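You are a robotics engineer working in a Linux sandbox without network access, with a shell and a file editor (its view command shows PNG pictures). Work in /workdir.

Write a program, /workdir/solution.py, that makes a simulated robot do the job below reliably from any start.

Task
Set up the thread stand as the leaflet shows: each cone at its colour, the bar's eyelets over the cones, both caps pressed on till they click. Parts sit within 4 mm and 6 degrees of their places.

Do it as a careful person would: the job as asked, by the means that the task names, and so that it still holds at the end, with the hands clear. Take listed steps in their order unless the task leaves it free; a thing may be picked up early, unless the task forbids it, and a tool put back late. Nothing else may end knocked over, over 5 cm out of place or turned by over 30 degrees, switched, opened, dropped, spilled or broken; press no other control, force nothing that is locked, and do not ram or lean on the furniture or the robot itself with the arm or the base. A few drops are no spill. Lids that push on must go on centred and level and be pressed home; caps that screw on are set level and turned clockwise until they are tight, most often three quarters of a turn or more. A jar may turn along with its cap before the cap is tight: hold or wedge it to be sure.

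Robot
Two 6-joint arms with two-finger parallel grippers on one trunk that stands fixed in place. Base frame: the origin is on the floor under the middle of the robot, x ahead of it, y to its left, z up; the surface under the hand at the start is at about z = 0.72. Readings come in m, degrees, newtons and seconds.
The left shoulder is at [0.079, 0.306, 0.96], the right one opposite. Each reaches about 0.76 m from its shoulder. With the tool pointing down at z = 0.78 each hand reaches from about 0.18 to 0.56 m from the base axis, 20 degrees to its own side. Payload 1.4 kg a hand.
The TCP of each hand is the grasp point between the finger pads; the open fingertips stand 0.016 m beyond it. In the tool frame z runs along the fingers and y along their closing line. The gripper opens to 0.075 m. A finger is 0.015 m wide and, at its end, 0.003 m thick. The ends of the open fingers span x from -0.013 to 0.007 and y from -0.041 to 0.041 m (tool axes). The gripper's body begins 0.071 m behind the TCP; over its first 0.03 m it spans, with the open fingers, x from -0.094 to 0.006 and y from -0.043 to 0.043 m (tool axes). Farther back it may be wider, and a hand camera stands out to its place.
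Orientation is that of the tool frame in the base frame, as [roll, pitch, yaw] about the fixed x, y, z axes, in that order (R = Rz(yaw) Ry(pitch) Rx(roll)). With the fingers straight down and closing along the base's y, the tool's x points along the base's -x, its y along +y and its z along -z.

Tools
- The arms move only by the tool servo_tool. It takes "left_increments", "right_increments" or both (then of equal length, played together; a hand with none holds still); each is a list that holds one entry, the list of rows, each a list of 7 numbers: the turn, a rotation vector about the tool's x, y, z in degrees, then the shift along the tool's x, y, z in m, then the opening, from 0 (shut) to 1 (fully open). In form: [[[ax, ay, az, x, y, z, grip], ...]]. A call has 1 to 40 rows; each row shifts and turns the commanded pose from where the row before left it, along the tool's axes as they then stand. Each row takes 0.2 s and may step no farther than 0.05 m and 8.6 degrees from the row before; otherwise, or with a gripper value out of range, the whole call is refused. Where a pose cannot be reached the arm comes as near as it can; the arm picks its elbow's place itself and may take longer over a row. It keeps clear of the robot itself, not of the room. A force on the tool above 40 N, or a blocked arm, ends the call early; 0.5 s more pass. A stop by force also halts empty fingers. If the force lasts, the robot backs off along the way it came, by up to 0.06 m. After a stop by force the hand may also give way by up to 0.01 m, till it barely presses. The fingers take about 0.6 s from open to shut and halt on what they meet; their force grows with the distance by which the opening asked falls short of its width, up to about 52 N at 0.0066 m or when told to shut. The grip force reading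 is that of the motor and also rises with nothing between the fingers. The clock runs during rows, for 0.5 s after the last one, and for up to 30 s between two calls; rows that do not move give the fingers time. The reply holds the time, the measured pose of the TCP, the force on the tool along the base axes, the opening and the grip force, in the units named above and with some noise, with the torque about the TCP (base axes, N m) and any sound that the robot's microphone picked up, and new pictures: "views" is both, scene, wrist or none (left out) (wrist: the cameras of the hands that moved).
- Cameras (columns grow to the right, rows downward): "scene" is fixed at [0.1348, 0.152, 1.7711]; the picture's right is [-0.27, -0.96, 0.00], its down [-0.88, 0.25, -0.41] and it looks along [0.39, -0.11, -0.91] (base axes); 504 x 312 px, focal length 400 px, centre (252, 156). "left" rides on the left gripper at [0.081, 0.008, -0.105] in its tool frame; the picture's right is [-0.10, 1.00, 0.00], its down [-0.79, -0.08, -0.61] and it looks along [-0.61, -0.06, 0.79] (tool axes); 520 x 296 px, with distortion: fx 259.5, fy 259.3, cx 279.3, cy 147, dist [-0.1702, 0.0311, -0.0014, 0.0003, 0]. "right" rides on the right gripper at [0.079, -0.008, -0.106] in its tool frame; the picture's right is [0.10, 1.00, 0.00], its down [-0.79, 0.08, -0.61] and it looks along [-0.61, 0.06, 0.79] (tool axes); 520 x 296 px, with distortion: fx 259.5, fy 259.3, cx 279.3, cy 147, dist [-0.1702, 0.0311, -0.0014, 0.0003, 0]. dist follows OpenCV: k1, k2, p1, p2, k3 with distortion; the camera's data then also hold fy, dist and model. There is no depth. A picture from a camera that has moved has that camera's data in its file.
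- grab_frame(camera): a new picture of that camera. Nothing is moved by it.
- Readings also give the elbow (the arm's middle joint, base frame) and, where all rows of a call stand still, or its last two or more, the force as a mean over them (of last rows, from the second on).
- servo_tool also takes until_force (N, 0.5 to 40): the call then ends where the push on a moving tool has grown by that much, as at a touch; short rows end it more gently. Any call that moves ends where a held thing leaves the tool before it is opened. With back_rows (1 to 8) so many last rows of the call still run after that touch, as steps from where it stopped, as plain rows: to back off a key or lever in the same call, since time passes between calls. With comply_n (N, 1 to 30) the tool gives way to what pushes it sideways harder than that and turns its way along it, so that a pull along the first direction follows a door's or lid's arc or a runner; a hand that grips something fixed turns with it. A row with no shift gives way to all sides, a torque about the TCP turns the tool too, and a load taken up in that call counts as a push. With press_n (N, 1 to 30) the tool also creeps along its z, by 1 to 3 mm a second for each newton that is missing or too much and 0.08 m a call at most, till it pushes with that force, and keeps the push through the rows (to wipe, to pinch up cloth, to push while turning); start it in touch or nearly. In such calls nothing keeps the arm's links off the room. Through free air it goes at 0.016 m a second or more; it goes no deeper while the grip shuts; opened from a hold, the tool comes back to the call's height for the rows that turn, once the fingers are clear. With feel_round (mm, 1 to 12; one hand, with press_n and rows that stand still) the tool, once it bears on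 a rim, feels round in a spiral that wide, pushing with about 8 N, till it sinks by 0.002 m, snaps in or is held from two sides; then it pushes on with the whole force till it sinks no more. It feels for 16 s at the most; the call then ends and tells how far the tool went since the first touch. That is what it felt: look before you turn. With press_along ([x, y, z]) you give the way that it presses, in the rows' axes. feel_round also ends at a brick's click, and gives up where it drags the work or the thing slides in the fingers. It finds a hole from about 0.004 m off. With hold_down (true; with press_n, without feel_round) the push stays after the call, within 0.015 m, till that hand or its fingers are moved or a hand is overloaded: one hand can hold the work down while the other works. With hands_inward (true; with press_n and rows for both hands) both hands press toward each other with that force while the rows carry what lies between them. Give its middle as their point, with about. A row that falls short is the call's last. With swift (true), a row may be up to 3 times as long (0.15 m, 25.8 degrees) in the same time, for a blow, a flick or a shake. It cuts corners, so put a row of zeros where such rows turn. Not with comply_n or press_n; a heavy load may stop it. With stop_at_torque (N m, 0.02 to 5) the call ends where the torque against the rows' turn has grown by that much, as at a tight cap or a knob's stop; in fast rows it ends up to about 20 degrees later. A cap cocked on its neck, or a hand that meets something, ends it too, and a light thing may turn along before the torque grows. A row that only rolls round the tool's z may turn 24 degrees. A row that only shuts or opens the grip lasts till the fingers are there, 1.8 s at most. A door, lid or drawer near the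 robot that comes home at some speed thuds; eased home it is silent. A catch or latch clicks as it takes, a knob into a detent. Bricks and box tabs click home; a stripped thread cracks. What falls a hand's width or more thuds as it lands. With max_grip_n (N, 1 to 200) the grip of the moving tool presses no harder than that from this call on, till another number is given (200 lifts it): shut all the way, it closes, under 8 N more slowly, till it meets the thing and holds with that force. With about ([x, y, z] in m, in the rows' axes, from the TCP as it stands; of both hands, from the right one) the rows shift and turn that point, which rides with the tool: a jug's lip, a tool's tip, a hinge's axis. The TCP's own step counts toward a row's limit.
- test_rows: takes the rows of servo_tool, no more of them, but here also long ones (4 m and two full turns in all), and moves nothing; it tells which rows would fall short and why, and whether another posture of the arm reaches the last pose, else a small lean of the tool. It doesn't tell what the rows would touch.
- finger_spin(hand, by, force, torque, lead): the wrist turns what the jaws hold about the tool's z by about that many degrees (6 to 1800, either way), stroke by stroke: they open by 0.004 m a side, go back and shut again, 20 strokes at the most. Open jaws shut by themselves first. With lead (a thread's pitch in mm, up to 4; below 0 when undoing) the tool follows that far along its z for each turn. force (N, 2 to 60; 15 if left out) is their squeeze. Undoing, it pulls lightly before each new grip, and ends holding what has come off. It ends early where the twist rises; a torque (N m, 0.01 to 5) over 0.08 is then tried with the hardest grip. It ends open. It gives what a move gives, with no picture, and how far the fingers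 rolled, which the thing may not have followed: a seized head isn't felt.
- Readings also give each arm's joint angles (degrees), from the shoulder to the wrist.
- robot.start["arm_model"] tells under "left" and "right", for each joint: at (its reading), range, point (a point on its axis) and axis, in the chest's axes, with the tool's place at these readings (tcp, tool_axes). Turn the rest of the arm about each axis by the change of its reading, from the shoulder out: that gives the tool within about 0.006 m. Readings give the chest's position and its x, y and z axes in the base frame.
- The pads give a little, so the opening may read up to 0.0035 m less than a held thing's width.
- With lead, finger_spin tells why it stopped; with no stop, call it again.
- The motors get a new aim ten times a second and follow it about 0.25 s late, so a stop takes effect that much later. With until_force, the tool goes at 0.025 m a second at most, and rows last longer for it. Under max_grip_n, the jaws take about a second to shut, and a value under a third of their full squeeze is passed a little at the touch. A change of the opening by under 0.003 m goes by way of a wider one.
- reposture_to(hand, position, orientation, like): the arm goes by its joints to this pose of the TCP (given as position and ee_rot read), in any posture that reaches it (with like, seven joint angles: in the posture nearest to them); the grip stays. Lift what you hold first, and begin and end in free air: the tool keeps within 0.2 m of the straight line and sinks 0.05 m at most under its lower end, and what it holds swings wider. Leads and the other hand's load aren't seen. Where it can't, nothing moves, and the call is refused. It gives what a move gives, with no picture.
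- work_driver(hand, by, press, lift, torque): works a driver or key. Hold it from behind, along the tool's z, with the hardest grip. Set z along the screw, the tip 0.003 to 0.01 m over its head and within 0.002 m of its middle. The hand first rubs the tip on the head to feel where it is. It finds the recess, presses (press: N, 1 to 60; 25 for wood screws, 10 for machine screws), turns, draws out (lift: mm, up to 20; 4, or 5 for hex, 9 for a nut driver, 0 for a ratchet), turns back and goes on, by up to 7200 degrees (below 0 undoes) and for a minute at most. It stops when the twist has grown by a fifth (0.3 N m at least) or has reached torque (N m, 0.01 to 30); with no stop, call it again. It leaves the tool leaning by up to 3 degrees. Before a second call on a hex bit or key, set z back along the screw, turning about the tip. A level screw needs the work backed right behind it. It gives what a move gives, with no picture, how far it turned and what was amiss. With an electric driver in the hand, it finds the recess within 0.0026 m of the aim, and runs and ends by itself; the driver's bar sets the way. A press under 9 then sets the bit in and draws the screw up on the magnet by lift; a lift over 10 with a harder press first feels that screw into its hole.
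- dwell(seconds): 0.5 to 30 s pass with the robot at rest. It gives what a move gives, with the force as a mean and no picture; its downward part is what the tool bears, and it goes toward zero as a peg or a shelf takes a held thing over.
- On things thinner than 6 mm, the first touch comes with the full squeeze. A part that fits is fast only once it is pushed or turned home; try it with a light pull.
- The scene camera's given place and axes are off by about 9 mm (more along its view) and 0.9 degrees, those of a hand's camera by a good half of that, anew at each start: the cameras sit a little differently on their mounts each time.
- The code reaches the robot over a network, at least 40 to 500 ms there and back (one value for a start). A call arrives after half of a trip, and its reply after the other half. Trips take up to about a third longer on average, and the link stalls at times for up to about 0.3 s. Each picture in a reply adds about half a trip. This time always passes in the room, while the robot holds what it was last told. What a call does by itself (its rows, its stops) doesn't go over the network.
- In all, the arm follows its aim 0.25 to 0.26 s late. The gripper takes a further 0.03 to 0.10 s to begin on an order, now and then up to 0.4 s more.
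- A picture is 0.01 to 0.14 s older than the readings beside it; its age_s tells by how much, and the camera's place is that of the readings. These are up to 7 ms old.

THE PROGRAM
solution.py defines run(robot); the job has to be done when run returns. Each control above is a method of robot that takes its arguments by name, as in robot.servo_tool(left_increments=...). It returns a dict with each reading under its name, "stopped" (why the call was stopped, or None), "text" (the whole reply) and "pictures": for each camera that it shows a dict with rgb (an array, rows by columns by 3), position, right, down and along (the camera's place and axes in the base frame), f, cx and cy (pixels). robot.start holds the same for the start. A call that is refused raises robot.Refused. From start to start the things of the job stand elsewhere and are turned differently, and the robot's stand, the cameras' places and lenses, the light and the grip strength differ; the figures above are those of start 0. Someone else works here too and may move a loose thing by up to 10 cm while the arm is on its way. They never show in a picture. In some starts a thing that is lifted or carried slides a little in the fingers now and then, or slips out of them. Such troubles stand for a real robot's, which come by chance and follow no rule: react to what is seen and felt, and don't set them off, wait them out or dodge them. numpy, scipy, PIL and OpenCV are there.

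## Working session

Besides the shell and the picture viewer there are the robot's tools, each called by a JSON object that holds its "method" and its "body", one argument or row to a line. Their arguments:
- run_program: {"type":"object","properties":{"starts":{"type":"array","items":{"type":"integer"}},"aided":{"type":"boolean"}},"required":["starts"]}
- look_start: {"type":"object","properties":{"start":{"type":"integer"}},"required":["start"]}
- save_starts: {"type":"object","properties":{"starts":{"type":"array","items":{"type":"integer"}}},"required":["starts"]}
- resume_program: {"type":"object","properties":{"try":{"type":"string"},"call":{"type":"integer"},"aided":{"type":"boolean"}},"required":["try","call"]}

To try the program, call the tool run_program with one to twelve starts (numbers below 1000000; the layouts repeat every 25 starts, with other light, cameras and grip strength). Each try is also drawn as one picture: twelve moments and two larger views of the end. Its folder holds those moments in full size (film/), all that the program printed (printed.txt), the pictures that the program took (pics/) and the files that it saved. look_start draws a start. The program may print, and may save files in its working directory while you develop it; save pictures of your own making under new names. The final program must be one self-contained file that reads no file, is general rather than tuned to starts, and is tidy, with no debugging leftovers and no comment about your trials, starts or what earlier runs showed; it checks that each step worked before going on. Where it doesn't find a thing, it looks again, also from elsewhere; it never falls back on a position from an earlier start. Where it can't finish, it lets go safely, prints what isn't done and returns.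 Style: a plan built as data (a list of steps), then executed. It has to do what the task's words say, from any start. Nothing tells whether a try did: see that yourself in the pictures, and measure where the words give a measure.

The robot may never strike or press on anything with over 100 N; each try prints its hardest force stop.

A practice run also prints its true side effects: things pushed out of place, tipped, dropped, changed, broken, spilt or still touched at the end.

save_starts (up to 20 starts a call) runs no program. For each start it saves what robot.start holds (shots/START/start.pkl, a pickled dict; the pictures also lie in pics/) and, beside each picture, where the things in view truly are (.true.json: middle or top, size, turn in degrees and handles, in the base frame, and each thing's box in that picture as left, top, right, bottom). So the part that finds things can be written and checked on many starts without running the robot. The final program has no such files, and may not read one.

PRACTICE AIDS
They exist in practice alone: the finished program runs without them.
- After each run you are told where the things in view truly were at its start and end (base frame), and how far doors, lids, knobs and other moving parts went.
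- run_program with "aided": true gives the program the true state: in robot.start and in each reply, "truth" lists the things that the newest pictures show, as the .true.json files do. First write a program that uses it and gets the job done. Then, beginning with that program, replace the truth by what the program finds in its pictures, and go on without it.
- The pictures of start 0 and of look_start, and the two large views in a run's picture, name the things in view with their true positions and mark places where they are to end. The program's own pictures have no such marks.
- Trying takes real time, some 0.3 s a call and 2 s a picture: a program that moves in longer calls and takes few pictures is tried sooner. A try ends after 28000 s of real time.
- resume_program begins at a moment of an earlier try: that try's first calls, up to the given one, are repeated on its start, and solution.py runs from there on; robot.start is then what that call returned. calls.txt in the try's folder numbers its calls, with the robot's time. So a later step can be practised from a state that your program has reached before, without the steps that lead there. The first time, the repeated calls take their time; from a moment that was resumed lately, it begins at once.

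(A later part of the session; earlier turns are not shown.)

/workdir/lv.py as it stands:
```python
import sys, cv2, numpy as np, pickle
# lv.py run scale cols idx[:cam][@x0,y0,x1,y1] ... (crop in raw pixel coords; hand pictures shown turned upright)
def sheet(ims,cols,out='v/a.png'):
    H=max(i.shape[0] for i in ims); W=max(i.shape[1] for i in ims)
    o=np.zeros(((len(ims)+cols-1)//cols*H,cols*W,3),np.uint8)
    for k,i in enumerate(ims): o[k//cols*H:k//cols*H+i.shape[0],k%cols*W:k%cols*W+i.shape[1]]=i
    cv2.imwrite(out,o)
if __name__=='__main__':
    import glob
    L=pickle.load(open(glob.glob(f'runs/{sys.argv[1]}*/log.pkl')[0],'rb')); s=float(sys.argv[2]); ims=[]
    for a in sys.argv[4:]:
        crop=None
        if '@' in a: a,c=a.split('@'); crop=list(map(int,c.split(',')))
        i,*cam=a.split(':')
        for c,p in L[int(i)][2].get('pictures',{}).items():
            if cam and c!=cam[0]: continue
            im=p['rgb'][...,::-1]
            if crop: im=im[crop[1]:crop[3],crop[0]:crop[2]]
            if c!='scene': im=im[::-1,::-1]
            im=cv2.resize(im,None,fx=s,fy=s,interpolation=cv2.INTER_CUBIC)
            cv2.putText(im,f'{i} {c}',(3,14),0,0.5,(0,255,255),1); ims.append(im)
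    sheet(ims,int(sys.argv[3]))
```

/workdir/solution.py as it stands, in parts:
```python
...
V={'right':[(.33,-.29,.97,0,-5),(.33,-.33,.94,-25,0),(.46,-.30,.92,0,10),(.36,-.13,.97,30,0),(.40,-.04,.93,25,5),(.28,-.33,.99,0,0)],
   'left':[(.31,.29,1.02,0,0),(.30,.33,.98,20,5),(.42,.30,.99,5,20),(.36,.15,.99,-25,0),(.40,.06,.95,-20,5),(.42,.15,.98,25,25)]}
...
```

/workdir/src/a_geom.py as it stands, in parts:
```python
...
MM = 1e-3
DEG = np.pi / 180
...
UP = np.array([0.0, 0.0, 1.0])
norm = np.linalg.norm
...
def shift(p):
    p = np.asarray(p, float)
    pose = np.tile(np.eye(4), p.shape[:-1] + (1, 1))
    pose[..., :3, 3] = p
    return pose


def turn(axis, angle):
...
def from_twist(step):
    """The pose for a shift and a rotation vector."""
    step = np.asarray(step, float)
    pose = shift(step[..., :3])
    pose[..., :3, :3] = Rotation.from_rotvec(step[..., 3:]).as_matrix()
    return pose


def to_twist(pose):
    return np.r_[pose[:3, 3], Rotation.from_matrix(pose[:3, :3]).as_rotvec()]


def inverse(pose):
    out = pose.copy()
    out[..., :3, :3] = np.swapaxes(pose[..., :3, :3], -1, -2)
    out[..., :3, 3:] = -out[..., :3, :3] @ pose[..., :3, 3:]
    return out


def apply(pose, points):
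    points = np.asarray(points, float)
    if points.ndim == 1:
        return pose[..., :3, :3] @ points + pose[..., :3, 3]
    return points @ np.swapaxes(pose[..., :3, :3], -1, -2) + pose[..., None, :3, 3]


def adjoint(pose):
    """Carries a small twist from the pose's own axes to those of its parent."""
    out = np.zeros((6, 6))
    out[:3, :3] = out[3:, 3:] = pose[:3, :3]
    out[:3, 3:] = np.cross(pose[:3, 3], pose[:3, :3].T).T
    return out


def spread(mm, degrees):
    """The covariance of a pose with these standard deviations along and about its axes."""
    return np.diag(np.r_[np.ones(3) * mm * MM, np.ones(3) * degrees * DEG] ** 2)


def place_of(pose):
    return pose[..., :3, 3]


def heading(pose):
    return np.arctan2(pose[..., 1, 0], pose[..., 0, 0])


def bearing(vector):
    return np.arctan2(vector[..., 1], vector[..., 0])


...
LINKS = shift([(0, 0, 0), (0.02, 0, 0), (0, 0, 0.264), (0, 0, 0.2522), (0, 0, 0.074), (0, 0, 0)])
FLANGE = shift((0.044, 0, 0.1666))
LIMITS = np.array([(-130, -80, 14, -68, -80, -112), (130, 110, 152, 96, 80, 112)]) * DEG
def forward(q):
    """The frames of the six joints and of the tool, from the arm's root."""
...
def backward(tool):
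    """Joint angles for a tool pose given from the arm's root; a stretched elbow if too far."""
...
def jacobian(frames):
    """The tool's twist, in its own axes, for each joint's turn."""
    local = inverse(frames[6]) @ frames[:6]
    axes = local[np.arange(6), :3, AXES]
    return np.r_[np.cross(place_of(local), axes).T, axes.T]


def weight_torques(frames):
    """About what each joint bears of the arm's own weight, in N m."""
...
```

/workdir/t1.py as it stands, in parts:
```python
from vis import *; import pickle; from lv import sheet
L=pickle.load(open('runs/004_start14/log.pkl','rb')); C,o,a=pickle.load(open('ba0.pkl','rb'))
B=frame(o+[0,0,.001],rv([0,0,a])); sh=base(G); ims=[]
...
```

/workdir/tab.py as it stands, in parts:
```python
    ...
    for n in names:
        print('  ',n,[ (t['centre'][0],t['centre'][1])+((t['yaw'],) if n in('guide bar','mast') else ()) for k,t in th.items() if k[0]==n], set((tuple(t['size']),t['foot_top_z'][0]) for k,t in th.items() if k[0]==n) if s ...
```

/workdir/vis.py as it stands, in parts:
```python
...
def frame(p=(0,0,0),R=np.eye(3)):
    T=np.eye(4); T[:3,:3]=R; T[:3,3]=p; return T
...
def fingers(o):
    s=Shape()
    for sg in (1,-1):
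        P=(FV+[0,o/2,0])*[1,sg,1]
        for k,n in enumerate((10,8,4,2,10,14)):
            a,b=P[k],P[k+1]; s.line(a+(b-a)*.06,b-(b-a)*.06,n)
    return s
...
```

```bash
cd /workdir && sed -i 's/0, 0.1666))/0, 0.16635))/' src/a_geom.py && cat > src/b_shapes.py <<'EOF'

# ---------------------------------------------------------------- shapes (built in mm, kept in m)

class Shape:
    """A solid made of boxes and turned bodies, with the edges that a camera sees of it."""

    def __init__(self):
        self.points, self.tangents, self.faces, self.sharp = [], [], [], []
        self.boxes, self.frusta, self.flanks = [], [], []
        self.probes = []

    def edge(self, points, tangents, faces=np.zeros((2, 3)), sharp=True):
        """Edge points between two faces; one that isn't sharp shows only on the silhouette."""
        count = len(points)
        self.points += list(np.asarray(points) * MM)
        self.tangents += list(np.broadcast_to(tangents, (count, 3)))
        self.faces += list(np.broadcast_to(faces, (count, 2, 3)))
        self.sharp += [sharp] * count

    def line(self, a, b, count, **looks):
        a, b = np.array(a, float), np.array(b, float)
        self.edge(a + np.outer((np.arange(count) + 0.5) / count, b - a), (b - a) / norm(b - a), **looks)

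    def rectangle(self, x0, x1, y0, y1, z, counts):
        corners = [(x0, y0, z), (x1, y0, z), (x1, y1, z), (x0, y1, z)]
        for i in range(4):
            self.line(corners[i - 1], corners[i], counts[(i + 1) % 2])

    def box(self, low, high):
        self.boxes.append((np.array(low) * MM, np.array(high) * MM))

    def ring(self, middle, radius, count, slopes=((0, 0), (0, 0)), sharp=True):
        angle = (np.arange(count) + 0.5) * 2 * np.pi / count
        out = np.c_[np.cos(angle), np.sin(angle), 0 * angle]
        faces = np.stack([out * dz - UP * dr for dr, dz in slopes], 1)
        self.edge(np.array(middle) + radius * out, np.cross(UP, out), faces, sharp)

    def rod(self, a, b, radius_a, radius_b, count=0):
        """A frustum, with so many points on each of its two flanks."""
        frustum = np.r_[a, b, radius_a, radius_b] * MM
        self.frusta.append(frustum)
        self.flanks += [np.r_[frustum, (i + 0.5) / count] for i in range(count)]

    def lathe(self, x, y, profile, pitch, sharp=(), bare=()):
        """An upright turned body; its profile runs upward, and its points lie pitch apart."""
        steps = np.diff(np.r_[[(0, profile[0][1])], profile, [(0, profile[-1][1])]], axis=0)
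        for i, (radius, z) in enumerate(profile):
            if i not in bare:
                self.ring((x, y, z), radius, max(6, round(2 * np.pi * radius / pitch)), steps[i:i + 2], i in sharp)
        for (r0, z0), (r1, z1) in zip(profile, profile[1:]):
            if z1 > z0:
                self.rod((x, y, z0), (x, y, z1), r0, r1, round((z1 - z0) / pitch))

    def paint(self, colour, points):
        """Points that show this colour from any side."""
        self.probes.append((colour, np.array(points) * MM))

    def done(self):
        self.points, self.tangents = np.reshape(self.points, (-1, 3)), np.reshape(self.tangents, (-1, 3))
        self.faces, self.sharp = np.reshape(self.faces, (-1, 2, 3)), np.array(self.sharp, bool)
        self.frusta, self.flanks = np.reshape(self.frusta, (-1, 8)), np.reshape(self.flanks, (-1, 9))
        self.boxes = np.reshape(self.boxes, (-1, 2, 3))
        self.skin = np.concatenate([self.points] + [self.grazing(np.array(eye))[0]
                                                    for eye in ((9.0, 0.1, 1), (0.1, 9.0, 1))])
        corners = np.r_[self.skin, self.boxes.reshape(-1, 3), self.frusta[:, :6].reshape(-1, 3)]
        self.middle = (corners.min(0) + corners.max(0)) / 2
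        self.size = norm(corners - self.middle, axis=1).max() + self.frusta[:, 6:].max(initial=0) * (not len(self.skin))
        return self

    def grazing(self, eye):
        """Where the sight lines from eye touch the flanks of the turned bodies."""
        a, b, ra, rb, share = np.split(self.flanks, [3, 6, 7, 8], 1)
        length = norm(b - a, axis=1, keepdims=True)
        axis = (b - a) / length
        height = ((eye - a) * axis).sum(1, keepdims=True)
        toward = eye - a - height * axis
        distance = norm(toward, axis=1, keepdims=True) + 1e-9
        cosine = (ra + (rb - ra) * height / length) / distance
        ok = np.tile(np.abs(cosine[:, 0]) < 0.95, 2)
        side = np.sqrt(np.maximum(1 - cosine ** 2, 0)) * np.cross(axis, toward)
        out = np.stack([cosine * toward + side, cosine * toward - side]) / distance
        along = b - a + (rb - ra) * out
        return (a + ra * out + share * along).reshape(-1, 3)[ok], (along / length).reshape(-1, 3)[ok]

    def edges(self, eye):
        """The edge points that are seen from eye, and their tangents."""
        facing = np.einsum('nfk,nk->nf', self.faces, eye - self.points) >= 0
        shown = (facing.sum(1) == 1) | (facing.all(1) & self.sharp)
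        points, tangents = self.grazing(eye)
        points, tangents = np.r_[self.points[shown], points], np.r_[self.tangents[shown], tangents]
        free = ~self.hides(eye, points, -0.3 * MM)
        return points[free], tangents[free]

    def cylindrical(self, points):
        """For each frustum: the points' heights along it and offsets from its axis, and its length."""
        a, b = self.frusta[:, None, :3], self.frusta[:, None, 3:6]
        length = norm(b - a, axis=2)
        axis = (b - a) / length[..., None]
        height = ((points - a) * axis).sum(2)
        return height, points - a - height[..., None] * axis, length

    def hides(self, eye, points, margin):
        """Which of the points lie behind the solid, grown by margin."""
        hidden = np.zeros(len(points), bool)
        sight = eye - points + 1e-12
        for low, high in self.boxes:
            a, b = (low - margin - points) / sight, (high + margin - points) / sight
            hidden |= np.minimum(a, b).max(1, initial=0) < np.maximum(a, b).min(1, initial=1)
        height, offset, length = self.cylindrical(points)
        eye_height, eye_offset, _ = self.cylindrical(eye[None])
        climb, drift = eye_height - height + 1e-12, eye_offset - offset
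        a, b = (-margin - height) / climb, (length + margin - height) / climb
        first, last = np.maximum(np.minimum(a, b), 0), np.minimum(np.maximum(a, b), 1)
        taper = (self.frusta[:, 7:8] - self.frusta[:, 6:7]) / length
        radius, growth = self.frusta[:, 6:7] + margin + taper * height, taper * climb
        square = (drift ** 2).sum(2) - growth ** 2
        linear = (offset * drift).sum(2) - radius * growth
        constant = (offset ** 2).sum(2) - radius ** 2
        nearest = np.clip(-linear / np.maximum(square, 1e-12), first, last)
        least = np.min([(square * t + 2 * linear) * t + constant for t in (first, last, nearest)], 0)
        return hidden | ((first < last) & (least < 0)).any(0)

    def distance(self, points):
        """How far the points lie outside the solid."""
        height, offset, length = self.cylindrical(points)
        radius = self.frusta[:, 6:7] + (self.frusta[:, 7:8] - self.frusta[:, 6:7]) * np.clip(height / length, 0, 1)
        radial, axial = norm(offset, axis=2) - radius, np.abs(height - length / 2) - length / 2
        gaps = [np.stack([radial, axial, radial * 0 - 1], -1)]
        gaps += [np.maximum(low - points, points - high)[None] for low, high in self.boxes]
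        gaps = np.concatenate(gaps)
        return (norm(np.maximum(gaps, 0), axis=2) + np.minimum(gaps.max(2), 0)).min(0)


SPINDLES = (112.5, 37.5, -37.5, -112.5)
SOCKETS = (75.0, -75.0)
SOCKET_X, LABEL_X, PLATE = 55.5, -34.7, 12.0


def base_shape():
    shape = Shape()
    shape.box((-42.5, -149.9, 0), (71.2, 149.9, PLATE))
    shape.rectangle(-42.5, 71.2, -149.9, 149.9, PLATE, (20, 50))
    for y in SPINDLES:
        shape.rectangle(LABEL_X - 4.4, LABEL_X + 4.4, y - 17.9, y + 17.9, PLATE + 0.5, (3, 10))
        shape.lathe(0, y, [(4, PLATE), (4, 76.5), (1.7, 81.5)], 5, bare=(0, 1))
    for y in SOCKETS:
        shape.lathe(SOCKET_X, y, [(12.4, PLATE), (12.4, 45.7)], 4, sharp=(1,))
        shape.ring((SOCKET_X, y, 45.7), 6.9, 14)
    shape.paint('plate', [(x, y, PLATE) for x in (-30, -10, 20) for y in (-140, -75, 0, 75, 140)])
    shape.paint('vivid', [(LABEL_X, y + dy, PLATE) for y in SPINDLES for dy in (-10, 0, 10)])
    return shape.done()


def pad_shape():
    shape = Shape()
    shape.lathe(0, 0, [(25.0, 0), (25.0, 8)], 2.5)
    shape.ring((0, 0, 8), 5.0, 10)
    shape.paint('black', [(17 * np.cos(a), 17 * np.sin(a), 6) for a in np.arange(8) * np.pi / 4])
    return shape.done()


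def holder_shape():
    shape = Shape()
    shape.lathe(0, 0, [(14.0, 0), (13.0, 20), (9.5, 30)], 2)
    shape.ring((0, 0, 30), 5.0, 12)
    shape.paint('yellow', [(x, y, 10) for x in (-5, 5) for y in (-5, 5)] + [(0, 0, 3), (0, 0, 17)])
    return shape.done()


def cone_shape(colour):
    shape = Shape()
    shape.lathe(0, 0, [(18.0, 0), (18.0, 4), (23.0, 4), (25.0, 9), (19.0, 78), (15.0, 84), (10.0, 84), (9.5, 94)],
                3.5, sharp=(6, 7))
    shape.ring((0, 0, 94), 6.5, 14)
    shape.paint(colour, [(x, y, z) for x in (-8, 8) for y in (-8, 8) for z in (16, 36, 56)])
    return shape.done()


def mast_shape():
    shape = Shape()
    shape.lathe(0, 0, [(6.5, 0), (6.5, 162), (4.0, 162), (4.0, 181), (1.7, 186)], 3, bare=(2, 3))
    shape.paint('steel', [(0, 0, z) for z in range(60, 161, 20)])
    return shape.done()


def bar_shape():
    shape = Shape()
    shape.box((-11, -125, 0), (11, 125, 12))
    shape.rectangle(-11, 11, -125, 125, 12, (5, 40))
    for x in (-11, 11):
        shape.line((x, -125, 0), (x, 125, 0), 30, faces=[(x, 0, 0), -UP], sharp=False)
    for y in SOCKETS:
        shape.ring((0, y, 12), 4.7, 14)
    for y in SPINDLES:
        shape.rod((-12, y, 6), (-49, y, 6), 2, 2, 7)
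        shape.lathe(-SOCKET_X, y, [(6.5, 4.5), (6.5, 7.5)], 4)
    shape.paint('white', [(0, y, 9) for y in (-118, -95, -50, -25, 0, 25, 50, 95, 118)])
    return shape.done()


def cap_shape():
    shape = Shape()
    shape.lathe(0, 0, [(10.0, 0), (10.0, 14), (8.0, 17)], 1.6)
    shape.paint('black', [(x, y, 8) for x in (-3, 3) for y in (-3, 3)])
    return shape.done()


# One finger's corners in the tool frame, y counted from its pad.
FINGER = np.array([(-54.9, 2.7, -40.7), (-17.85, 0.15, 0.75), (-4.5, 0.1, 15.7), (6.2, 0, 15.6),
                   (6.75, 2.7, 15.9), (6.9, 7.45, -11.6), (7.15, 23.2, -49.8)])
FINGER_ROOT = np.array([(7.5, 24, -60), (0, 28, -75), (-90, 20, -75), (-90, 4, -70)])
PALM = np.array([(7, -50, -56), (7, 50, -56), (7, 70, -100), (7, -70, -100)])


def both_fingers(corners, opening):
    return [(corners + (0, opening / 2 / MM, 0)) * (1, side, 1) for side in (1, -1)]


def fingers_shape(opening):
    shape = Shape()
    for corners in both_fingers(FINGER, opening):
        for a, b, count in zip(corners, corners[1:], (10, 8, 4, 2, 10, 14)):
            shape.line(a + 0.06 * (b - a), b - 0.06 * (b - a), count)
    return shape.done()

EOF
cat > src/c_see.py <<'EOF'

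# ---------------------------------------------------------------- pictures

Fit = namedtuple('Fit', 'pose weight pull score count')


class Picture:
    """One picture of a hand camera. All points given to it are in the camera's own frame."""

    def __init__(self, data):
        self.rgb = data['rgb'].astype(np.float32)
        self.size = np.array(self.rgb.shape[1::-1])
        self.focal = np.array([data['f'], data.get('fy', data['f'])])
        self.centre = np.array([data['cx'], data['cy']])
        self.lens = np.array(data.get('dist', np.zeros(5)), float)
        self.masked = np.zeros(self.rgb.shape[:2], np.uint8)
        self.maps = {}
        self.tint = None

    def pixels(self, points):
        depth = np.maximum(points[..., 2], 1e-3)
        x, y = points[..., 0] / depth, points[..., 1] / depth
        k1, k2, p1, p2, k3 = self.lens
        r2 = x * x + y * y
        radial = 1 + r2 * (k1 + r2 * (k2 + r2 * k3))
        bent = np.stack([x * radial + 2 * p1 * x * y + p2 * (r2 + 2 * x * x),
                         y * radial + 2 * p2 * x * y + p1 * (r2 + 2 * y * y)], -1)
        return np.clip(bent * self.focal + self.centre, -9999, 9999)

    def cells(self, pixels, border=3):
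        """Rows and columns of the pixels, and which of them show the room."""
        ok = ((pixels > border) & (pixels < self.size - 1 - border)).all(-1)
        index = np.where(ok[..., None], pixels, 0).round().astype(int)
        return index[..., 1], index[..., 0], ok & (self.masked[index[..., 1], index[..., 0]] == 0)

    def mask_gripper(self, tool, opening):
        for corners in both_fingers(np.r_[FINGER, FINGER_ROOT], opening) + [PALM]:
            rim = np.concatenate([np.linspace(a, b, 5) for a, b in zip(corners, np.roll(corners, -1, 0))])
            cv2.fillPoly(self.masked, [self.pixels(apply(tool, rim * MM)).round().astype(np.int32)], 1)
        self.masked = cv2.dilate(self.masked, np.ones((5, 5), np.uint8))

    def outline(self, shape, pose, blockers=(), anywhere=False):
        """The shape's edge points that are in sight, with their pixels and their normals in the picture."""
        points, tangents = shape.edges(place_of(inverse(pose)))
        seen = apply(pose, points)
        pixels = self.pixels(seen)
        ok = (seen[:, 2] > 0.02) & (self.cells(pixels)[2] | anywhere) & self.unblocked(seen, blockers)
        along = self.pixels(apply(pose, points[ok] + 1e-4 * tangents[ok])) - pixels[ok]
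        return points[ok], pixels[ok], along[:, ::-1] * (-1, 1) / (norm(along, axis=1, keepdims=True) + 1e-12)

    @staticmethod
    def unblocked(points, blockers):
        free = np.ones(len(points), bool)
        for shape, pose, margin in blockers:
            back = inverse(pose)
            free &= ~shape.hides(place_of(back), apply(back, points), margin)
        return free

    def slopes(self, pose, points, normals):
        """How far the edge points move along their normals for a twist of the shape."""
        moved = self.pixels(apply(pose, points + 1e-5 * np.r_[np.zeros((1, 3)), np.eye(3)][:, None]))
        slope = ((moved[1:] - moved[0]) * normals).sum(2).T / 1e-5
        return np.c_[slope, np.cross(points, slope)]

    def steps_across(self, pixels, normals, reach):
        """The places and heights of the colour steps along each normal."""
        offsets = np.arange(-reach - 2, reach + 2.01, 0.5)
        grid = (pixels[:, None, None] + offsets[:, None, None] * normals[:, None, None]
                + np.array([-1, 0, 1])[:, None] * (normals[:, ::-1] * (1, -1))[:, None, None])
        values = cv2.remap(self.rgb, grid.reshape(len(pixels), -1, 2).astype(np.float32), None,
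                           cv2.INTER_CUBIC, borderMode=cv2.BORDER_REPLICATE)
        values = values.reshape(len(pixels), -1, 3, 3).mean(2)
        height = norm(values[:, 3:] - values[:, :-3], axis=2)
        before, here, after = height[:, :-2], height[:, 1:-1], height[:, 2:]
        peak = (here > before) & (here >= after)
        finer = 0.25 * (before - after) / np.minimum(before - 2 * here + after, -1e-6)
        return offsets[1:-4] + 0.75 + np.where(peak, finer, 0), np.where(peak, here, 0)

    def fit(self, shape, expected, doubt, blockers=(), start=None, slack=3.0):
        """Draws the shape's outline onto the picture's edges, from slack pixels off."""
        pose = expected if start is None else start
        for width in [w for w in (4.0, 2.5, 1.6) if w <= slack] + [1.1, 0.7]:
            points, pixels, normals = self.outline(shape, pose, blockers)
            if len(points) < 6:
                return Fit(pose, np.zeros((6, 6)), np.zeros(6), 0.0, 0)
            offsets, heights = self.steps_across(pixels, normals, np.ceil(2.5 * width))
            strength = np.minimum(heights / 12, 1) ** 2 * np.sqrt(np.minimum(heights / 40, 1))
            slopes, home, step = self.slopes(pose, points, normals), to_twist(inverse(pose) @ expected), np.zeros(6)
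            for _ in range(4):
                belief = strength * np.exp(-0.5 * ((offsets - (slopes @ step)[:, None]) / width) ** 2)
                total = belief.sum(1)
                trust = total / (total + 0.15)
                weight = (slopes.T * trust) @ slopes / width ** 2
                pull = (slopes.T * trust) @ ((belief * offsets).sum(1) / (total + 1e-9)) / width ** 2
                step = home + doubt @ np.linalg.solve(np.eye(6) + weight @ doubt, pull - weight @ home)
            pose = pose @ from_twist(step)
        return Fit(pose, weight, pull - weight @ step, trust.mean(), len(trust))

    def edge_map(self, blur):
        """For eight directions, how near each pixel lies to an edge across that direction."""
        if blur not in self.maps:
            smooth = cv2.GaussianBlur(self.rgb, (0, 0), 0.8)
            gx, gy = cv2.Sobel(smooth, cv2.CV_32F, 1, 0) / 8, cv2.Sobel(smooth, cv2.CV_32F, 0, 1) / 8
            xx, xy, yy = (gx * gx).sum(2), (gx * gy).sum(2), (gy * gy).sum(2)
            strength = np.minimum(np.sqrt(xx + yy) / 10, 1) * (self.masked == 0)
            angle = 0.5 * np.arctan2(2 * xy, xx - yy)
            layers = [(strength * np.cos(angle - k * np.pi / 8) ** 8).astype(np.float32) for k in range(8)]
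            self.maps[blur] = np.array([cv2.GaussianBlur(cv2.dilate(layer, np.ones((blur, blur), np.uint8)),
                                                         (0, 0), blur / 3) for layer in layers])
        return self.maps[blur]

    def edge_scores(self, shape, typical, poses, blur, blockers=()):
        """How well the outline, as it looks at a typical pose, meets edges at each of the poses."""
        points, _, normals = self.outline(shape, typical, blockers, anywhere=True)
        every = max(1, len(points) // 70)
        direction = np.round(bearing(normals[::every]) / (np.pi / 8)).astype(int) % 8
        rows, columns, ok = self.cells(self.pixels(apply(poses, points[::every])))
        return ((self.edge_map(blur)[direction, rows, columns] - 0.35) * ok).sum(1) / max(1, len(direction))

    def search(self, shape, expected, doubt, blockers=(), start=None, draws=1500, tries=3):
        """Like fit, for a shape whose place is known too roughly for that."""
        start = expected if start is None else start
        steps = np.random.default_rng(0).multivariate_normal(np.zeros(6), doubt, draws, method='eigh',
                                                             check_valid='ignore')
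        scores = self.edge_scores(shape, start, start @ from_twist(steps), 5, blockers)
        fits = [self.fit(shape, expected, doubt, blockers, start @ from_twist(steps[i]))
                for i in np.argsort(-scores)[:tries]]
        return max(fits, key=lambda fit: (fit.score - 0.35) * fit.count)

    def features(self):
        """Brightness and two hues for each pixel, as logarithms."""
        if 'features' not in self.maps:
            logs = np.log(cv2.GaussianBlur(self.rgb, (0, 0), 0.7) + 6)
            self.maps['features'] = logs @ np.array([[1 / 3, 1, 0.5], [1 / 3, -1, 0.5], [1 / 3, 0, -1]], np.float32)
        return self.maps['features']

    def colour_map(self, colour):
        """How much each pixel looks like the colour, measured against the table's."""
        if colour not in self.maps:
            if colour == 'vivid':
                self.maps[colour] = np.max([self.colour_map(c) for c in THREADS], 0)
            else:
                middle, width = COLOURS[colour]
                off = np.maximum(np.abs(self.features() - self.tint - middle) / width - 1, 0)
                self.maps[colour] = np.exp(-2 * (off ** 2).sum(2))
        return self.maps[colour]

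    def colour_scores(self, shape, poses, blockers=()):
        """The share of the shape's painted points that show their colour, and the share in sight."""
        scores, shares = [], []
        for colour, points in shape.probes:
            seen = apply(poses, points)
            rows, columns, ok = self.cells(self.pixels(seen))
            ok &= self.unblocked(seen.reshape(-1, 3), blockers).reshape(ok.shape)
            scores.append((self.colour_map(colour)[rows, columns] * ok).sum(-1) / np.maximum(ok.sum(-1), 1))
            shares.append(ok.mean(-1))
        return np.mean(scores, 0), np.mean(shares, 0)

EOF
cat > dev.py <<'EOF'
import glob,pickle,json,sys,os,time
for _f in sorted(glob.glob('/workdir/src/[a-y]_*.py')): exec(compile(open(_f).read(),_f,'exec'))
np.set_printoptions(suppress=True,linewidth=170,precision=2)
from lv import sheet
U=np.array([1e3]*3+[1/DEG]*3)
def load(run): return pickle.load(open(glob.glob(f'/workdir/runs/{run}*/log.pkl')[0],'rb'))
def draw(pic,items,s=2,crop=None,text=''):
    im=cv2.resize(pic.rgb.astype(np.uint8)[...,::-1],None,fx=s,fy=s,interpolation=cv2.INTER_CUBIC)
    for shape,T,*o in items:
        col=o[1] if len(o)>1 else (0,255,0)
        for u in pic.outline(shape,T,o[0] if o else ())[1]: cv2.circle(im,tuple(np.round(((u+.5)*s-.5)*8).astype(int)),6,col,-1,cv2.LINE_AA,3)
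    if crop is not None:
        x0,y0,x1,y1=[int(max(0,c*s)) for c in crop]; im=im[y0:y1,x0:x1]
    im=np.ascontiguousarray(im[::-1,::-1]); cv2.putText(im,text,(3,14),0,0.5,(0,255,255),1); return im
EOF
python -c "
import pickle;V,N=pickle.load(open('fing.pkl','rb'))[:2] if isinstance(pickle.load(open('fing.pkl','rb')),(tuple,list)) else (None,pickle.load(open('fing.pkl','rb')));print(N)"; cat cal1.py | head -20
```

```text
{'left': array([[-9.77024819e-02, -7.87090058e-01, -6.09051284e-01,
         7.96795020e-02],
       [ 9.95215662e-01, -7.73379599e-02, -5.97044976e-02,
         7.74797285e-03],
       [-1.09967318e-04, -6.11970654e-01,  7.90880463e-01,
        -1.07083571e-01],
       [ 0.00000000e+00,  0.00000000e+00,  0.00000000e+00,
         1.00000000e+00]]), 'right': array([[ 9.73291197e-02, -7.87173521e-01, -6.09003194e-01,
         7.94636754e-02],
       [ 9.95252249e-01,  7.69432332e-02,  5.96045305e-02,
        -7.75238053e-03],
       [-6.04333777e-05, -6.11913055e-01,  7.90925034e-01,
        -1.05522962e-01],
       [ 0.00000000e+00,  0.00000000e+00,  0.00000000e+00,
         1.00000000e+00]])}
from vis import *; import pickle,time
from kin import pose,Kin,joints
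np.set_printoptions(suppress=True,linewidth=160,precision=2)
V,NOM=pickle.load(open('fing.pkl','rb')); B=frame((.507,.07,.72)); sh=base(G); D=[]
for run in ('005_start14','005_start39'):
  L=pickle.load(open(f'runs/{run}/log.pkl','rb'))
  for h,i0 in (('right',254),('left',513)):
    r=L[i0][2]; Tct=fit(Pic(r['pictures'][h]),fingers(r[h+'_opening']),inv(NOM[h]),np.diag([.005]*3+[.006]*3)**2,(8,5,3,2,1.2,.7))[0]
    corr=np.eye(4); first=True; t=time.time(); sc=[]
    for i,(_,_,r) in enumerate(L[:i0]):
        if i==0 or h not in r.get('pictures',{}): continue
        p=Pic(r['pictures'][h]); p.mask=finger_mask(p,Tct,r[h+'_opening']); Tw=frame(*pose(r,h))
        T0=Tct@inv(Tw@corr)@B; A=adj(inv(B)@Tw@tw([0,0,-.1,0,0,0])); C=A@np.diag([.005]*3+[.04 if first else .025]*3)**2@A.T
        T,H,s,n=search(p,sh,T0,C,6000 if first else 2000); sc.append(s)
        if s>.65: corr=inv(Tw)@B@inv(T)@Tct; first=False
        D.append(dict(run=run,h=h,i=i,T=T,H=H,s=s,n=n,Tct=Tct,pic=p,r={k:v for k,v in r.items() if k!='pictures'},start=L[0][2]))
    print(run,h,time.time()-t,np.array(sc))
for d in D: d['pic'].im=None
pickle.dump(D,open('cal1.pkl','wb'))
```

```bash
cd /workdir && cat > src/d_belief.py <<'EOF'

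# ---------------------------------------------------------------- what the robot believes

class Belief:
    """A Kalman filter over a tree of poses. Doubts are twists in each pose's own axes."""

    def __init__(self):
        self.doubt = np.zeros((0, 0))
        self.members = []

    def add(self, member, doubt):
        member.slots = len(self.doubt) + np.arange(len(doubt))
        self.doubt = np.pad(self.doubt, (0, len(doubt)))
        self.members.append(member)
        self.loosen(member, doubt)
        return member

    def remove(self, member):
        self.members.remove(member)
        self.doubt = np.delete(np.delete(self.doubt, member.slots, 0), member.slots, 1)
        for other in self.members:
            other.slots = other.slots - len(member.slots) * (other.slots > member.slots[0])

    def loosen(self, member, doubt):
        self.doubt[np.ix_(member.slots, member.slots)] += doubt

    def fade(self, slots, keep, doubt):
        """Keeps only a share of what is known about these slots, and adds new doubt."""
        self.doubt[slots] *= keep
        self.doubt[:, slots] *= keep
        self.doubt[np.ix_(slots, slots)] += doubt

    def reset(self, thing, parent, local, doubt):
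        thing.parent, thing.local = parent, local
        self.fade(thing.slots, 0, doubt)

    def slopes(self, member):
        out = np.zeros((6, len(self.doubt)))
        if member is not None:
            if member.parent is not None:
                out = adjoint(inverse(member.local)) @ self.slopes(member.parent)
            out[:, member.slots] += member.own_slopes()
        return out

    def relative(self, origin, member):
        """The member's pose as seen from origin (None is the room), and its slopes over the state."""
        pose = member.pose if origin is None else inverse(origin.pose) @ member.pose
        return pose, self.slopes(member) - adjoint(inverse(pose)) @ self.slopes(origin)

    def doubt_between(self, origin, member):
        slopes = self.relative(origin, member)[1]
        return slopes @ self.doubt @ slopes.T

    def attach(self, thing, parent):
        """From now on the thing rides with this parent."""
        local, slopes = self.relative(parent, thing)
        change = np.eye(len(self.doubt))
        change[thing.slots] = slopes
        self.doubt = change @ self.doubt @ change.T
        thing.parent, thing.local = parent, local

    def surprise(self, origin, member, measured, weight):
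        """The squared distance, in standard deviations, of a measured pose from the expected one."""
        pose, slopes = self.relative(origin, member)
        off = to_twist(inverse(pose) @ measured)
        return off @ np.linalg.solve(np.eye(6) + weight @ slopes @ self.doubt @ slopes.T, weight @ off)

    def absorb(self, origin, member, measured, weight, pull=np.zeros(6)):
        """Takes in a measured pose of the member, with its inverse covariance."""
        total = np.zeros(len(self.doubt))
        for _ in range(4):
            pose, slopes = self.relative(origin, member)
            off = to_twist(inverse(pose) @ measured) + slopes @ total
            linked = self.doubt @ slopes.T
            gain = linked @ np.linalg.inv(np.eye(6) + weight @ slopes @ linked)
            step = gain @ (weight @ off + pull) - total
            total += step
            for other in self.members:
                other.correct(step[other.slots])
            if np.abs(step).max() < 2e-3:
                break
        self.doubt -= gain @ weight @ linked.T
        self.doubt = (self.doubt + self.doubt.T) / 2


class Thing:
    """Anything with a pose: a part, the stand, a camera."""

    def __init__(self, kind, parent, local):
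        self.kind, self.parent, self.local = kind, parent, local
        self.seat = None
        self.sightings = self.misses = 0

    @property
    def shape(self):
        return SHAPES[self.kind]

    @property
    def pose(self):
        return self.local if self.parent is None else self.parent.pose @ self.local

    @staticmethod
    def own_slopes():
        return np.eye(6)

    def correct(self, step):
        self.local = self.local @ from_twist(step)


FRICTION = np.array([0.22, 0.9, 0.45, 0.45, 0.6, 0.45]) * DEG
PLAY = np.array([3.0, 0.8, 0.5, 0.2, 1.9, 1.1]) * 1e-3
USUAL = np.array([0, 35, 60, 50, 0, 0]) * DEG
DRIFT = np.array([0.06, 0.07, 0.1, 0.12, 0.1, 0.1]) * DEG


class Arm:
    """One arm: its readings, and the errors that lie between them and the fingers' true pose.

    The errors are, six of each: the joints' zeros, gains, sag and play, a drift that is
    forgotten as the arm moves, the pose of the arm's root and that of the fingers.
    """

    parent = None

    def __init__(self, side, start, belief):
        self.side, self.belief = side, belief
        model = start['arm_model'][side]
        self.root = shift(np.add(start['chest position'], (*model['point'][0][:2], model['point'][1][2])))
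        self.errors = np.zeros(42)
        self.errors[18:24] = -PLAY
        widths = np.r_[[0.04] * 6, [0.008] * 6, [0.005] * 6, [0.0006] * 6, DRIFT]
        belief.add(self, np.diag(np.r_[widths ** 2, np.diag(spread(7, 1.2)), np.diag(spread(1.5, 0.4))]))
        self.slack = np.zeros(6)
        self.q = self.joints_in(start)
        self.command = self.q.copy()
        self.opening = start[side + '_opening']
        self.grip = 1.0
        self.held = None
        self.refresh()
        picture = start['pictures'][side]
        mount = shift(picture['position'])
        mount[:3, :3] = Rotation.from_matrix(np.c_[picture['right'], picture['down'], picture['along']]).as_matrix()
        self.camera = belief.add(Thing('camera', self, inverse(self.read_pose(start)) @ mount), spread(6, 0.6))

    def read_pose(self, reply):
        pose = shift(reply[self.side + '_position'])
        pose[:3, :3] = Rotation.from_euler('xyz', reply[self.side + '_ee_rot'], degrees=True).as_matrix()
        return pose

    def joints_in(self, reply):
        """The joint angles, made finer than they are read by way of the tool's position."""
        q = np.radians(reply[self.side + '_joint angles'])[[0, 1, 3, 4, 5, 6]] + np.radians([0, 0, -13.77, 13.79, -90, 0])
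        q = q * (-1, 1, 1, 1, -1, -1) if self.side == 'left' else q
        frames = forward(q)
        off = to_twist(inverse(self.root @ frames[6]) @ self.read_pose(reply)) * (7, 7, 7, 1, 1, 1)
        slopes = jacobian(frames) * np.c_[[7, 7, 7, 1, 1, 1]]
        return q + np.linalg.solve(slopes.T @ slopes + np.eye(6), slopes.T @ off)

    @staticmethod
    def bends(q, slack):
        return np.stack(np.broadcast_arrays(1.0, q - USUAL, weight_torques(forward(q)), slack, 1.0), -2)

    def true_frames(self, q, slack=0.0):
        bent = q + (self.bends(q, slack) * self.errors[:30].reshape(5, 6)).sum(-2)
        frames = self.root @ from_twist(self.errors[30:36]) @ forward(bent)
        frames[..., 6, :, :] = frames[..., 6, :, :] @ from_twist(self.errors[36:])
        return frames

    def joints_for(self, pose, slack=0.0):
        """The readings at which the fingers truly stand at the pose, and how far inside their limits."""
        bent = backward(inverse(self.root @ from_twist(self.errors[30:36])) @ pose @ inverse(from_twist(self.errors[36:])))
        q = bent
        for _ in range(2):
            q = bent - (self.bends(q, slack) * self.errors[:30].reshape(5, 6)).sum(-2)
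        room = np.minimum(q - LIMITS[0], LIMITS[1] - q).min(-1)
        return q, np.where(bent[..., 2] > 0, room, -1.0)

    def refresh(self):
        self.frames = self.true_frames(self.q, self.slack)
        self.pose = self.frames[6]

    def own_slopes(self):
        joints = jacobian(self.frames)
        root = adjoint(inverse(self.pose) @ self.root @ from_twist(self.errors[30:36]))
        return np.concatenate([joints * row for row in self.bends(self.q, self.slack)] + [root, np.eye(6)], 1)

    def correct(self, step):
        self.errors += step
        self.refresh()

    def follow(self, reply, commands=()):
        """Takes in the readings after these commands; tracks on which side of its play each joint lies."""
        q, motor, last = self.joints_in(reply), self.q, self.q
        for command in commands:
            motor = np.clip(motor, command - FRICTION, command + FRICTION)
            stop = np.where(np.abs(motor - q) > 0.35 * DEG, motor, last)
            self.slack, last = np.clip(self.slack + (stop - last) / PLAY, -1, 1), stop
        self.slack = np.clip(self.slack + (q - last) / PLAY, -1, 1)
        way = norm(q - self.q)
        keep = np.exp(-(way + 0.01 * (way > 0.1 * DEG)) / 0.4)
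        self.errors[24:30] *= keep
        self.belief.fade(self.slots[24:30], keep, np.diag(DRIFT ** 2) * (1 - keep ** 2))
        self.q, self.opening = q, reply[self.side + '_opening']
        self.refresh()

EOF
cat > t5.py <<'EOF'
from dev import *
SHAPES={'base':base_shape(),'pad':pad_shape(),'holder':holder_shape(),'cone':cone_shape('red'),'mast':mast_shape(),'bar':bar_shape(),'cap':cap_shape()}
NAME={'cone pad':'pad','cone holder':'holder','thread cone':'cone','mast':'mast','guide bar':'bar','mast cap':'cap'}
FLOOR=spread(.2,.08)
def track(B,pic,cam,t,things,big=False):
    pose,sl=B.relative(cam,t); D=sl@B.doubt@sl.T
    bl=[(o.shape,inverse(cam.pose)@o.pose,2*MM) for o in things if o is not t and norm(place_of(o.pose)-place_of(t.pose))<.35]
    P,u,n=pic.outline(t.shape,pose,bl)
    if len(P)<12: return
    J=pic.slopes(pose,P,n); blur=np.sqrt(((J@D)*J).sum(1).mean())
    f=pic.search(t.shape,pose,D,bl,draws=60000 if blur>15 else 1500,tries=12 if blur>15 else 3) if blur>2 else pic.fit(t.shape,pose,D,bl,slack=3*blur)
    K=np.linalg.inv(np.eye(6)+f.weight@FLOOR); s=B.surprise(cam,t,f.pose,K@f.weight)
    ok=f.score>(.62 if t.kind=='base' else .5) and s<30
    if ok: B.absorb(cam,t,f.pose,K@f.weight,K@f.pull)
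    return ok,blur,f,s,bl
OUT={}
for run in ['008_start0']+['009_start%d'%s for s in (4,7,8,9,13,19)]+['004_start14']:
    L=load(run); B=Belief(); A={h:Arm(h,L[0][2],B) for h in ('right','left')}
    tr={}
    for _,_,r in L:
        for t in r.get('truth',[]): tr[t['name'],tuple(t['centre'])]=t
    bar=[t for t in tr.values() if t['name']=='guide bar'][0]
    base=B.add(Thing('base',None,shift((bar['centre'][0]+.115,0.02,TABLE))),spread(np.array([25,45,.1]),np.array([.02,.02,1])))
    things=[base]
    for t in tr.values():
        if t['name'] in NAME:
            k=NAME[t['name']]; T=shift((*t['centre'][:2],t['foot_top_z'][0]))
            if k=='bar': T=T@turn(Z,(t['yaw']+90)*DEG)@shift((.0255,0,0))
            things.append(B.add(Thing(k,None,T),spread(np.array([.4,.4,.1]),np.array([.05,.05,.4*(k=='bar')]) if k!='mast' else np.array([1,1,0]))))
    for h,a in A.items():
        pic=Picture(L[0][2]['pictures'][h]); f=pic.search(fingers_shape(a.opening),inverse(a.camera.local),B.doubt_between(a.camera,a))
        K=np.linalg.inv(np.eye(6)+f.weight@FLOOR); B.absorb(a.camera,a,f.pose,K@f.weight,K@f.pull); print(h,'fingers',round(f.score,2),end=' ')
    pics=[]; rep=''
    order=[4,5,3,1,2,6,10,11,9,7,8,12] if run[:3]!='004' else [7,8,9,10,11,12,13,6,3,4,5,16,21,22,23,18,17,19,20]
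    for i in order:
        n,k,r=L[i]; h=list(r['pictures'])[0]; a=A[h]; a.q=a.joints_in(L[i-1][2]); a.follow(r)
        pic=Picture(r['pictures'][h]); pic.mask_gripper(inverse(a.camera.local),a.opening); res=[]
        for t in things:
            o=track(B,pic,a.camera,t,things)
            if o: res.append((t,*o))
            if t is base and o: rep+=f' {i}:{o[1]:.0f}/{o[2].score:.2f}/{o[3]:.0f}'
        pic.maps={}; pics.append((i,pic,a.camera.pose.copy(),[(t.kind,things.index(t),inverse(a.camera.pose)@t.pose,ok,f.score,f.count,s,[(things[1].kind,)and(None,T,m) for _,T,m in bl],[ [kk for kk in SHAPES if SHAPES[kk] is sh][0] for sh,_,_ in bl]) for t,ok,b,f,s,bl in res]))
    print('\n',run,'base',place_of(base.pose)*1000,heading(base.pose)/DEG,rep)
    for k in SHAPES: print('  ',k,'%.2f'%np.mean([x[3] for p in pics for x in p[3] if x[0]==k]),'%.2f'%np.median([x[4] for p in pics for x in p[3] if x[0]==k]),end='')
    print(); OUT[run]=(pics,base.pose)
for run in OUT:
    OUT[run]=([(i,p.rgb.astype(np.uint8),{k:v for k,v in p.__dict__.items() if k!='rgb'},c,x) for i,p,c,x in OUT[run][0]],OUT[run][1])
pickle.dump(OUT,open('sv.pkl','wb'))
EOF
rm -f cal1.pkl; time python t5.py
```

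```text
right fingers 0.82 left fingers 0.81 Traceback (most recent call last):
  File "/workdir/t5.py", line 39, in <module>
    o=track(B,pic,a.camera,t,things)
  File "/workdir/t5.py", line 7, in track
    bl=[(o.shape,inverse(cam.pose)@o.pose,2*MM) for o in things if o is not t and norm(place_of(o.pose)-place_of(t.pose))<.35]
         ^^^^^^^
  File "/workdir/src/d_belief.py", line 96, in shape
    return SHAPES[self.kind]
           ^^^^^^
NameError: name 'SHAPES' is not defined

real	0m0.572s
user	0m0.649s
sys	0m0.073s
```

```bash
cd /workdir && sed -i 's/^from dev import \*/exec(open("dev.py").read())/' t5.py && time python t5.py
```

```text
right fingers 0.82 left fingers 0.81 
 008_start0 base [507.52  19.69 720.38] 0.05700530870370695  4:31/0.75/0 5:3/0.76/1 3:3/0.78/0 1:1/0.77/2 2:1/0.78/0 6:1/0.78/1 10:22/0.73/2 11:3/0.75/5 9:3/0.74/2 7:1/0.74/1 8:1/0.74/2 12:2/0.73/1
   base 1.00 0.75   pad 1.00 0.85   holder 1.00 0.80   cone 1.00 0.79   mast 0.86 0.68   bar 1.00 0.75   cap 1.00 0.80
right fingers 0.81 left fingers 0.81 
 009_start4 base [507.46  19.52 720.39] 0.07933986676232228  4:31/0.72/0 5:3/0.74/4 3:3/0.77/3 1:1/0.77/3 2:1/0.78/1 6:1/0.78/2 10:23/0.70/1 11:3/0.75/3 9:3/0.73/1 7:1/0.74/2 8:1/0.76/1 12:2/0.71/1
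   base 1.00 0.74   pad 1.00 0.84   holder 1.00 0.79   cone 1.00 0.80   mast 0.77 0.67   bar 1.00 0.75   cap 1.00 0.81
right fingers 0.82 left fingers 0.83 
 009_start7 base [507.44  19.69 720.33] 0.10224734390691224  4:30/0.72/0 5:2/0.74/6 3:3/0.78/1 1:1/0.76/2 2:1/0.77/1 6:1/0.79/0 10:22/0.76/5 11:3/0.76/6 9:3/0.76/6 7:1/0.75/4 8:1/0.75/2 12:2/0.73/2
   base 1.00 0.76   pad 1.00 0.85   holder 0.86 0.79   cone 0.96 0.81   mast 0.75 0.68   bar 1.00 0.76   cap 1.00 0.81
right fingers 0.85 left fingers 0.83 
 009_start8 base [457.67 -30.33 720.28] 0.051043818024391195  4:31/0.80/3 5:1/0.80/3 3:4/0.80/1 1:2/0.82/2 2:1/0.82/1 6:1/0.82/0 10:22/0.79/2 11:3/0.76/1 9:3/0.74/1 7:1/0.79/5 8:1/0.78/1 12:2/0.83/0
   base 1.00 0.80   pad 0.96 0.85   holder 1.00 0.82   cone 0.75 0.83   mast 0.86 0.71   bar 1.00 0.82   cap 1.00 0.83
right fingers 0.83 left fingers 0.85 
 009_start9 base [557.65  69.4  720.39] 0.049330963769194845  4:29/0.75/2 5:3/0.74/2 3:3/0.74/2 1:1/0.77/2 2:1/0.80/1 6:1/0.77/0 10:23/0.79/0 11:3/0.80/3 9:3/0.79/3 7:1/0.79/3 8:1/0.81/1 12:2/0.80/1
   base 1.00 0.79   pad 1.00 0.85   holder 1.00 0.78   cone 1.00 0.83   mast 0.93 0.70   bar 1.00 0.79   cap 1.00 0.83
right fingers 0.85 left fingers 0.82 
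 009_start13 base [557.21  69.59 720.33] 0.14150478752799528  4:30/0.79/2 5:3/0.78/1 3:3/0.81/1 1:1/0.81/2 2:1/0.81/0 6:1/0.79/1 10:23/0.74/3 11:3/0.78/3 9:3/0.76/2 7:1/0.77/3 8:1/0.76/3 12:2/0.77/1
   base 1.00 0.78   pad 1.00 0.85   holder 0.94 0.81   cone 1.00 0.82   mast 0.82 0.67   bar 1.00 0.77   cap 1.00 0.82
right fingers 0.83 left fingers 0.86 
 009_start19 base [557.26 -30.11 720.21] 0.09977522948019131  4:29/0.78/1 5:1/0.77/7 3:3/0.75/3 1:1/0.81/1 2:1/0.78/2 6:1/0.78/1 10:23/0.71/3 11:3/0.73/1 9:3/0.70/5 7:1/0.74/2 8:1/0.70/1 12:2/0.72/2
   base 1.00 0.75   pad 0.93 0.85   holder 1.00 0.79   cone 0.97 0.79   mast 0.87 0.70   bar 1.00 0.73   cap 1.00 0.80
right fingers 0.84 left fingers 0.84 
 004_start14 base [507.55  69.71 720.72] 0.04823922007314448  7:52/0.80/3 8:2/0.81/8 9:2/0.79/2 10:2/0.78/1 11:2/0.79/1 12:1/0.81/2 13:2/0.81/3 6:1/0.81/9 3:1/0.82/2 4:1/0.85/1 5:1/0.84/4 16:1/0.80/3 21:32/0.76/1 22:3/0.78/2 23:3/0.75/3 18:3/0.78/9 17:1/0.77/1 19:2/0.79/0
   base 1.00 0.80   pad 1.00 0.83   holder 0.96 0.82   cone 1.00 0.80   mast 0.94 0.70   bar 1.00 0.77   cap 1.00 0.81
real	0m35.155s
user	0m32.515s
sys	0m4.387s
```

```bash
cd /workdir && cat > t6.py <<'EOF'
exec(open("dev.py").read())
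SHAPES={'base':base_shape(),'pad':pad_shape(),'holder':holder_shape(),'cone':cone_shape('red'),'mast':mast_shape(),'bar':bar_shape(),'cap':cap_shape()}
OUT=pickle.load(open('sv.pkl','rb'))
def mk(rgb,d):
    p=Picture.__new__(Picture); p.__dict__.update(d); p.rgb=rgb.astype(np.float32); p.maps={}; return p
def views(k):
    v=[]
    for run,(pics,b) in OUT.items():
        for i,rgb,d,c,xs in pics:
            for x in xs:
                if x[0]==k and x[3]: v.append((norm(apply(x[2],SHAPES[k].middle)),run,i,rgb,d,x,c))
    return sorted(v,key=lambda a:a[0])
if __name__=='__main__':
  ims=[]
  for k in sys.argv[1:]:
    k,*sel=k.split(':'); V=views(k)
    for j in sel:
        dist,run,i,rgb,d,x,c=V[int(j)]; p=mk(rgb,d); sh=SHAPES[k]; u=p.outline(sh,x[2])[1]; m=(u.min(0)+u.max(0))/2; r=(u.max(0)-u.min(0)).max()/2+6
        im=draw(p,[(sh,x[2])],s=int(np.ceil(190/r)),crop=[*(m-r),*(m+r)],text=f'{k} {run[-7:]} {i} {dist:.2f}'); f=380/max(im.shape[:2]); ims.append(cv2.resize(im,None,fx=f,fy=f,interpolation=cv2.INTER_AREA))
  sheet(ims,4)
EOF
python t6.py holder:0:1:2:5 cone:0:1:2:4 cap:0:1 pad:0:1 mast:0:1 bar:0:2
```

```text
(no output)
```

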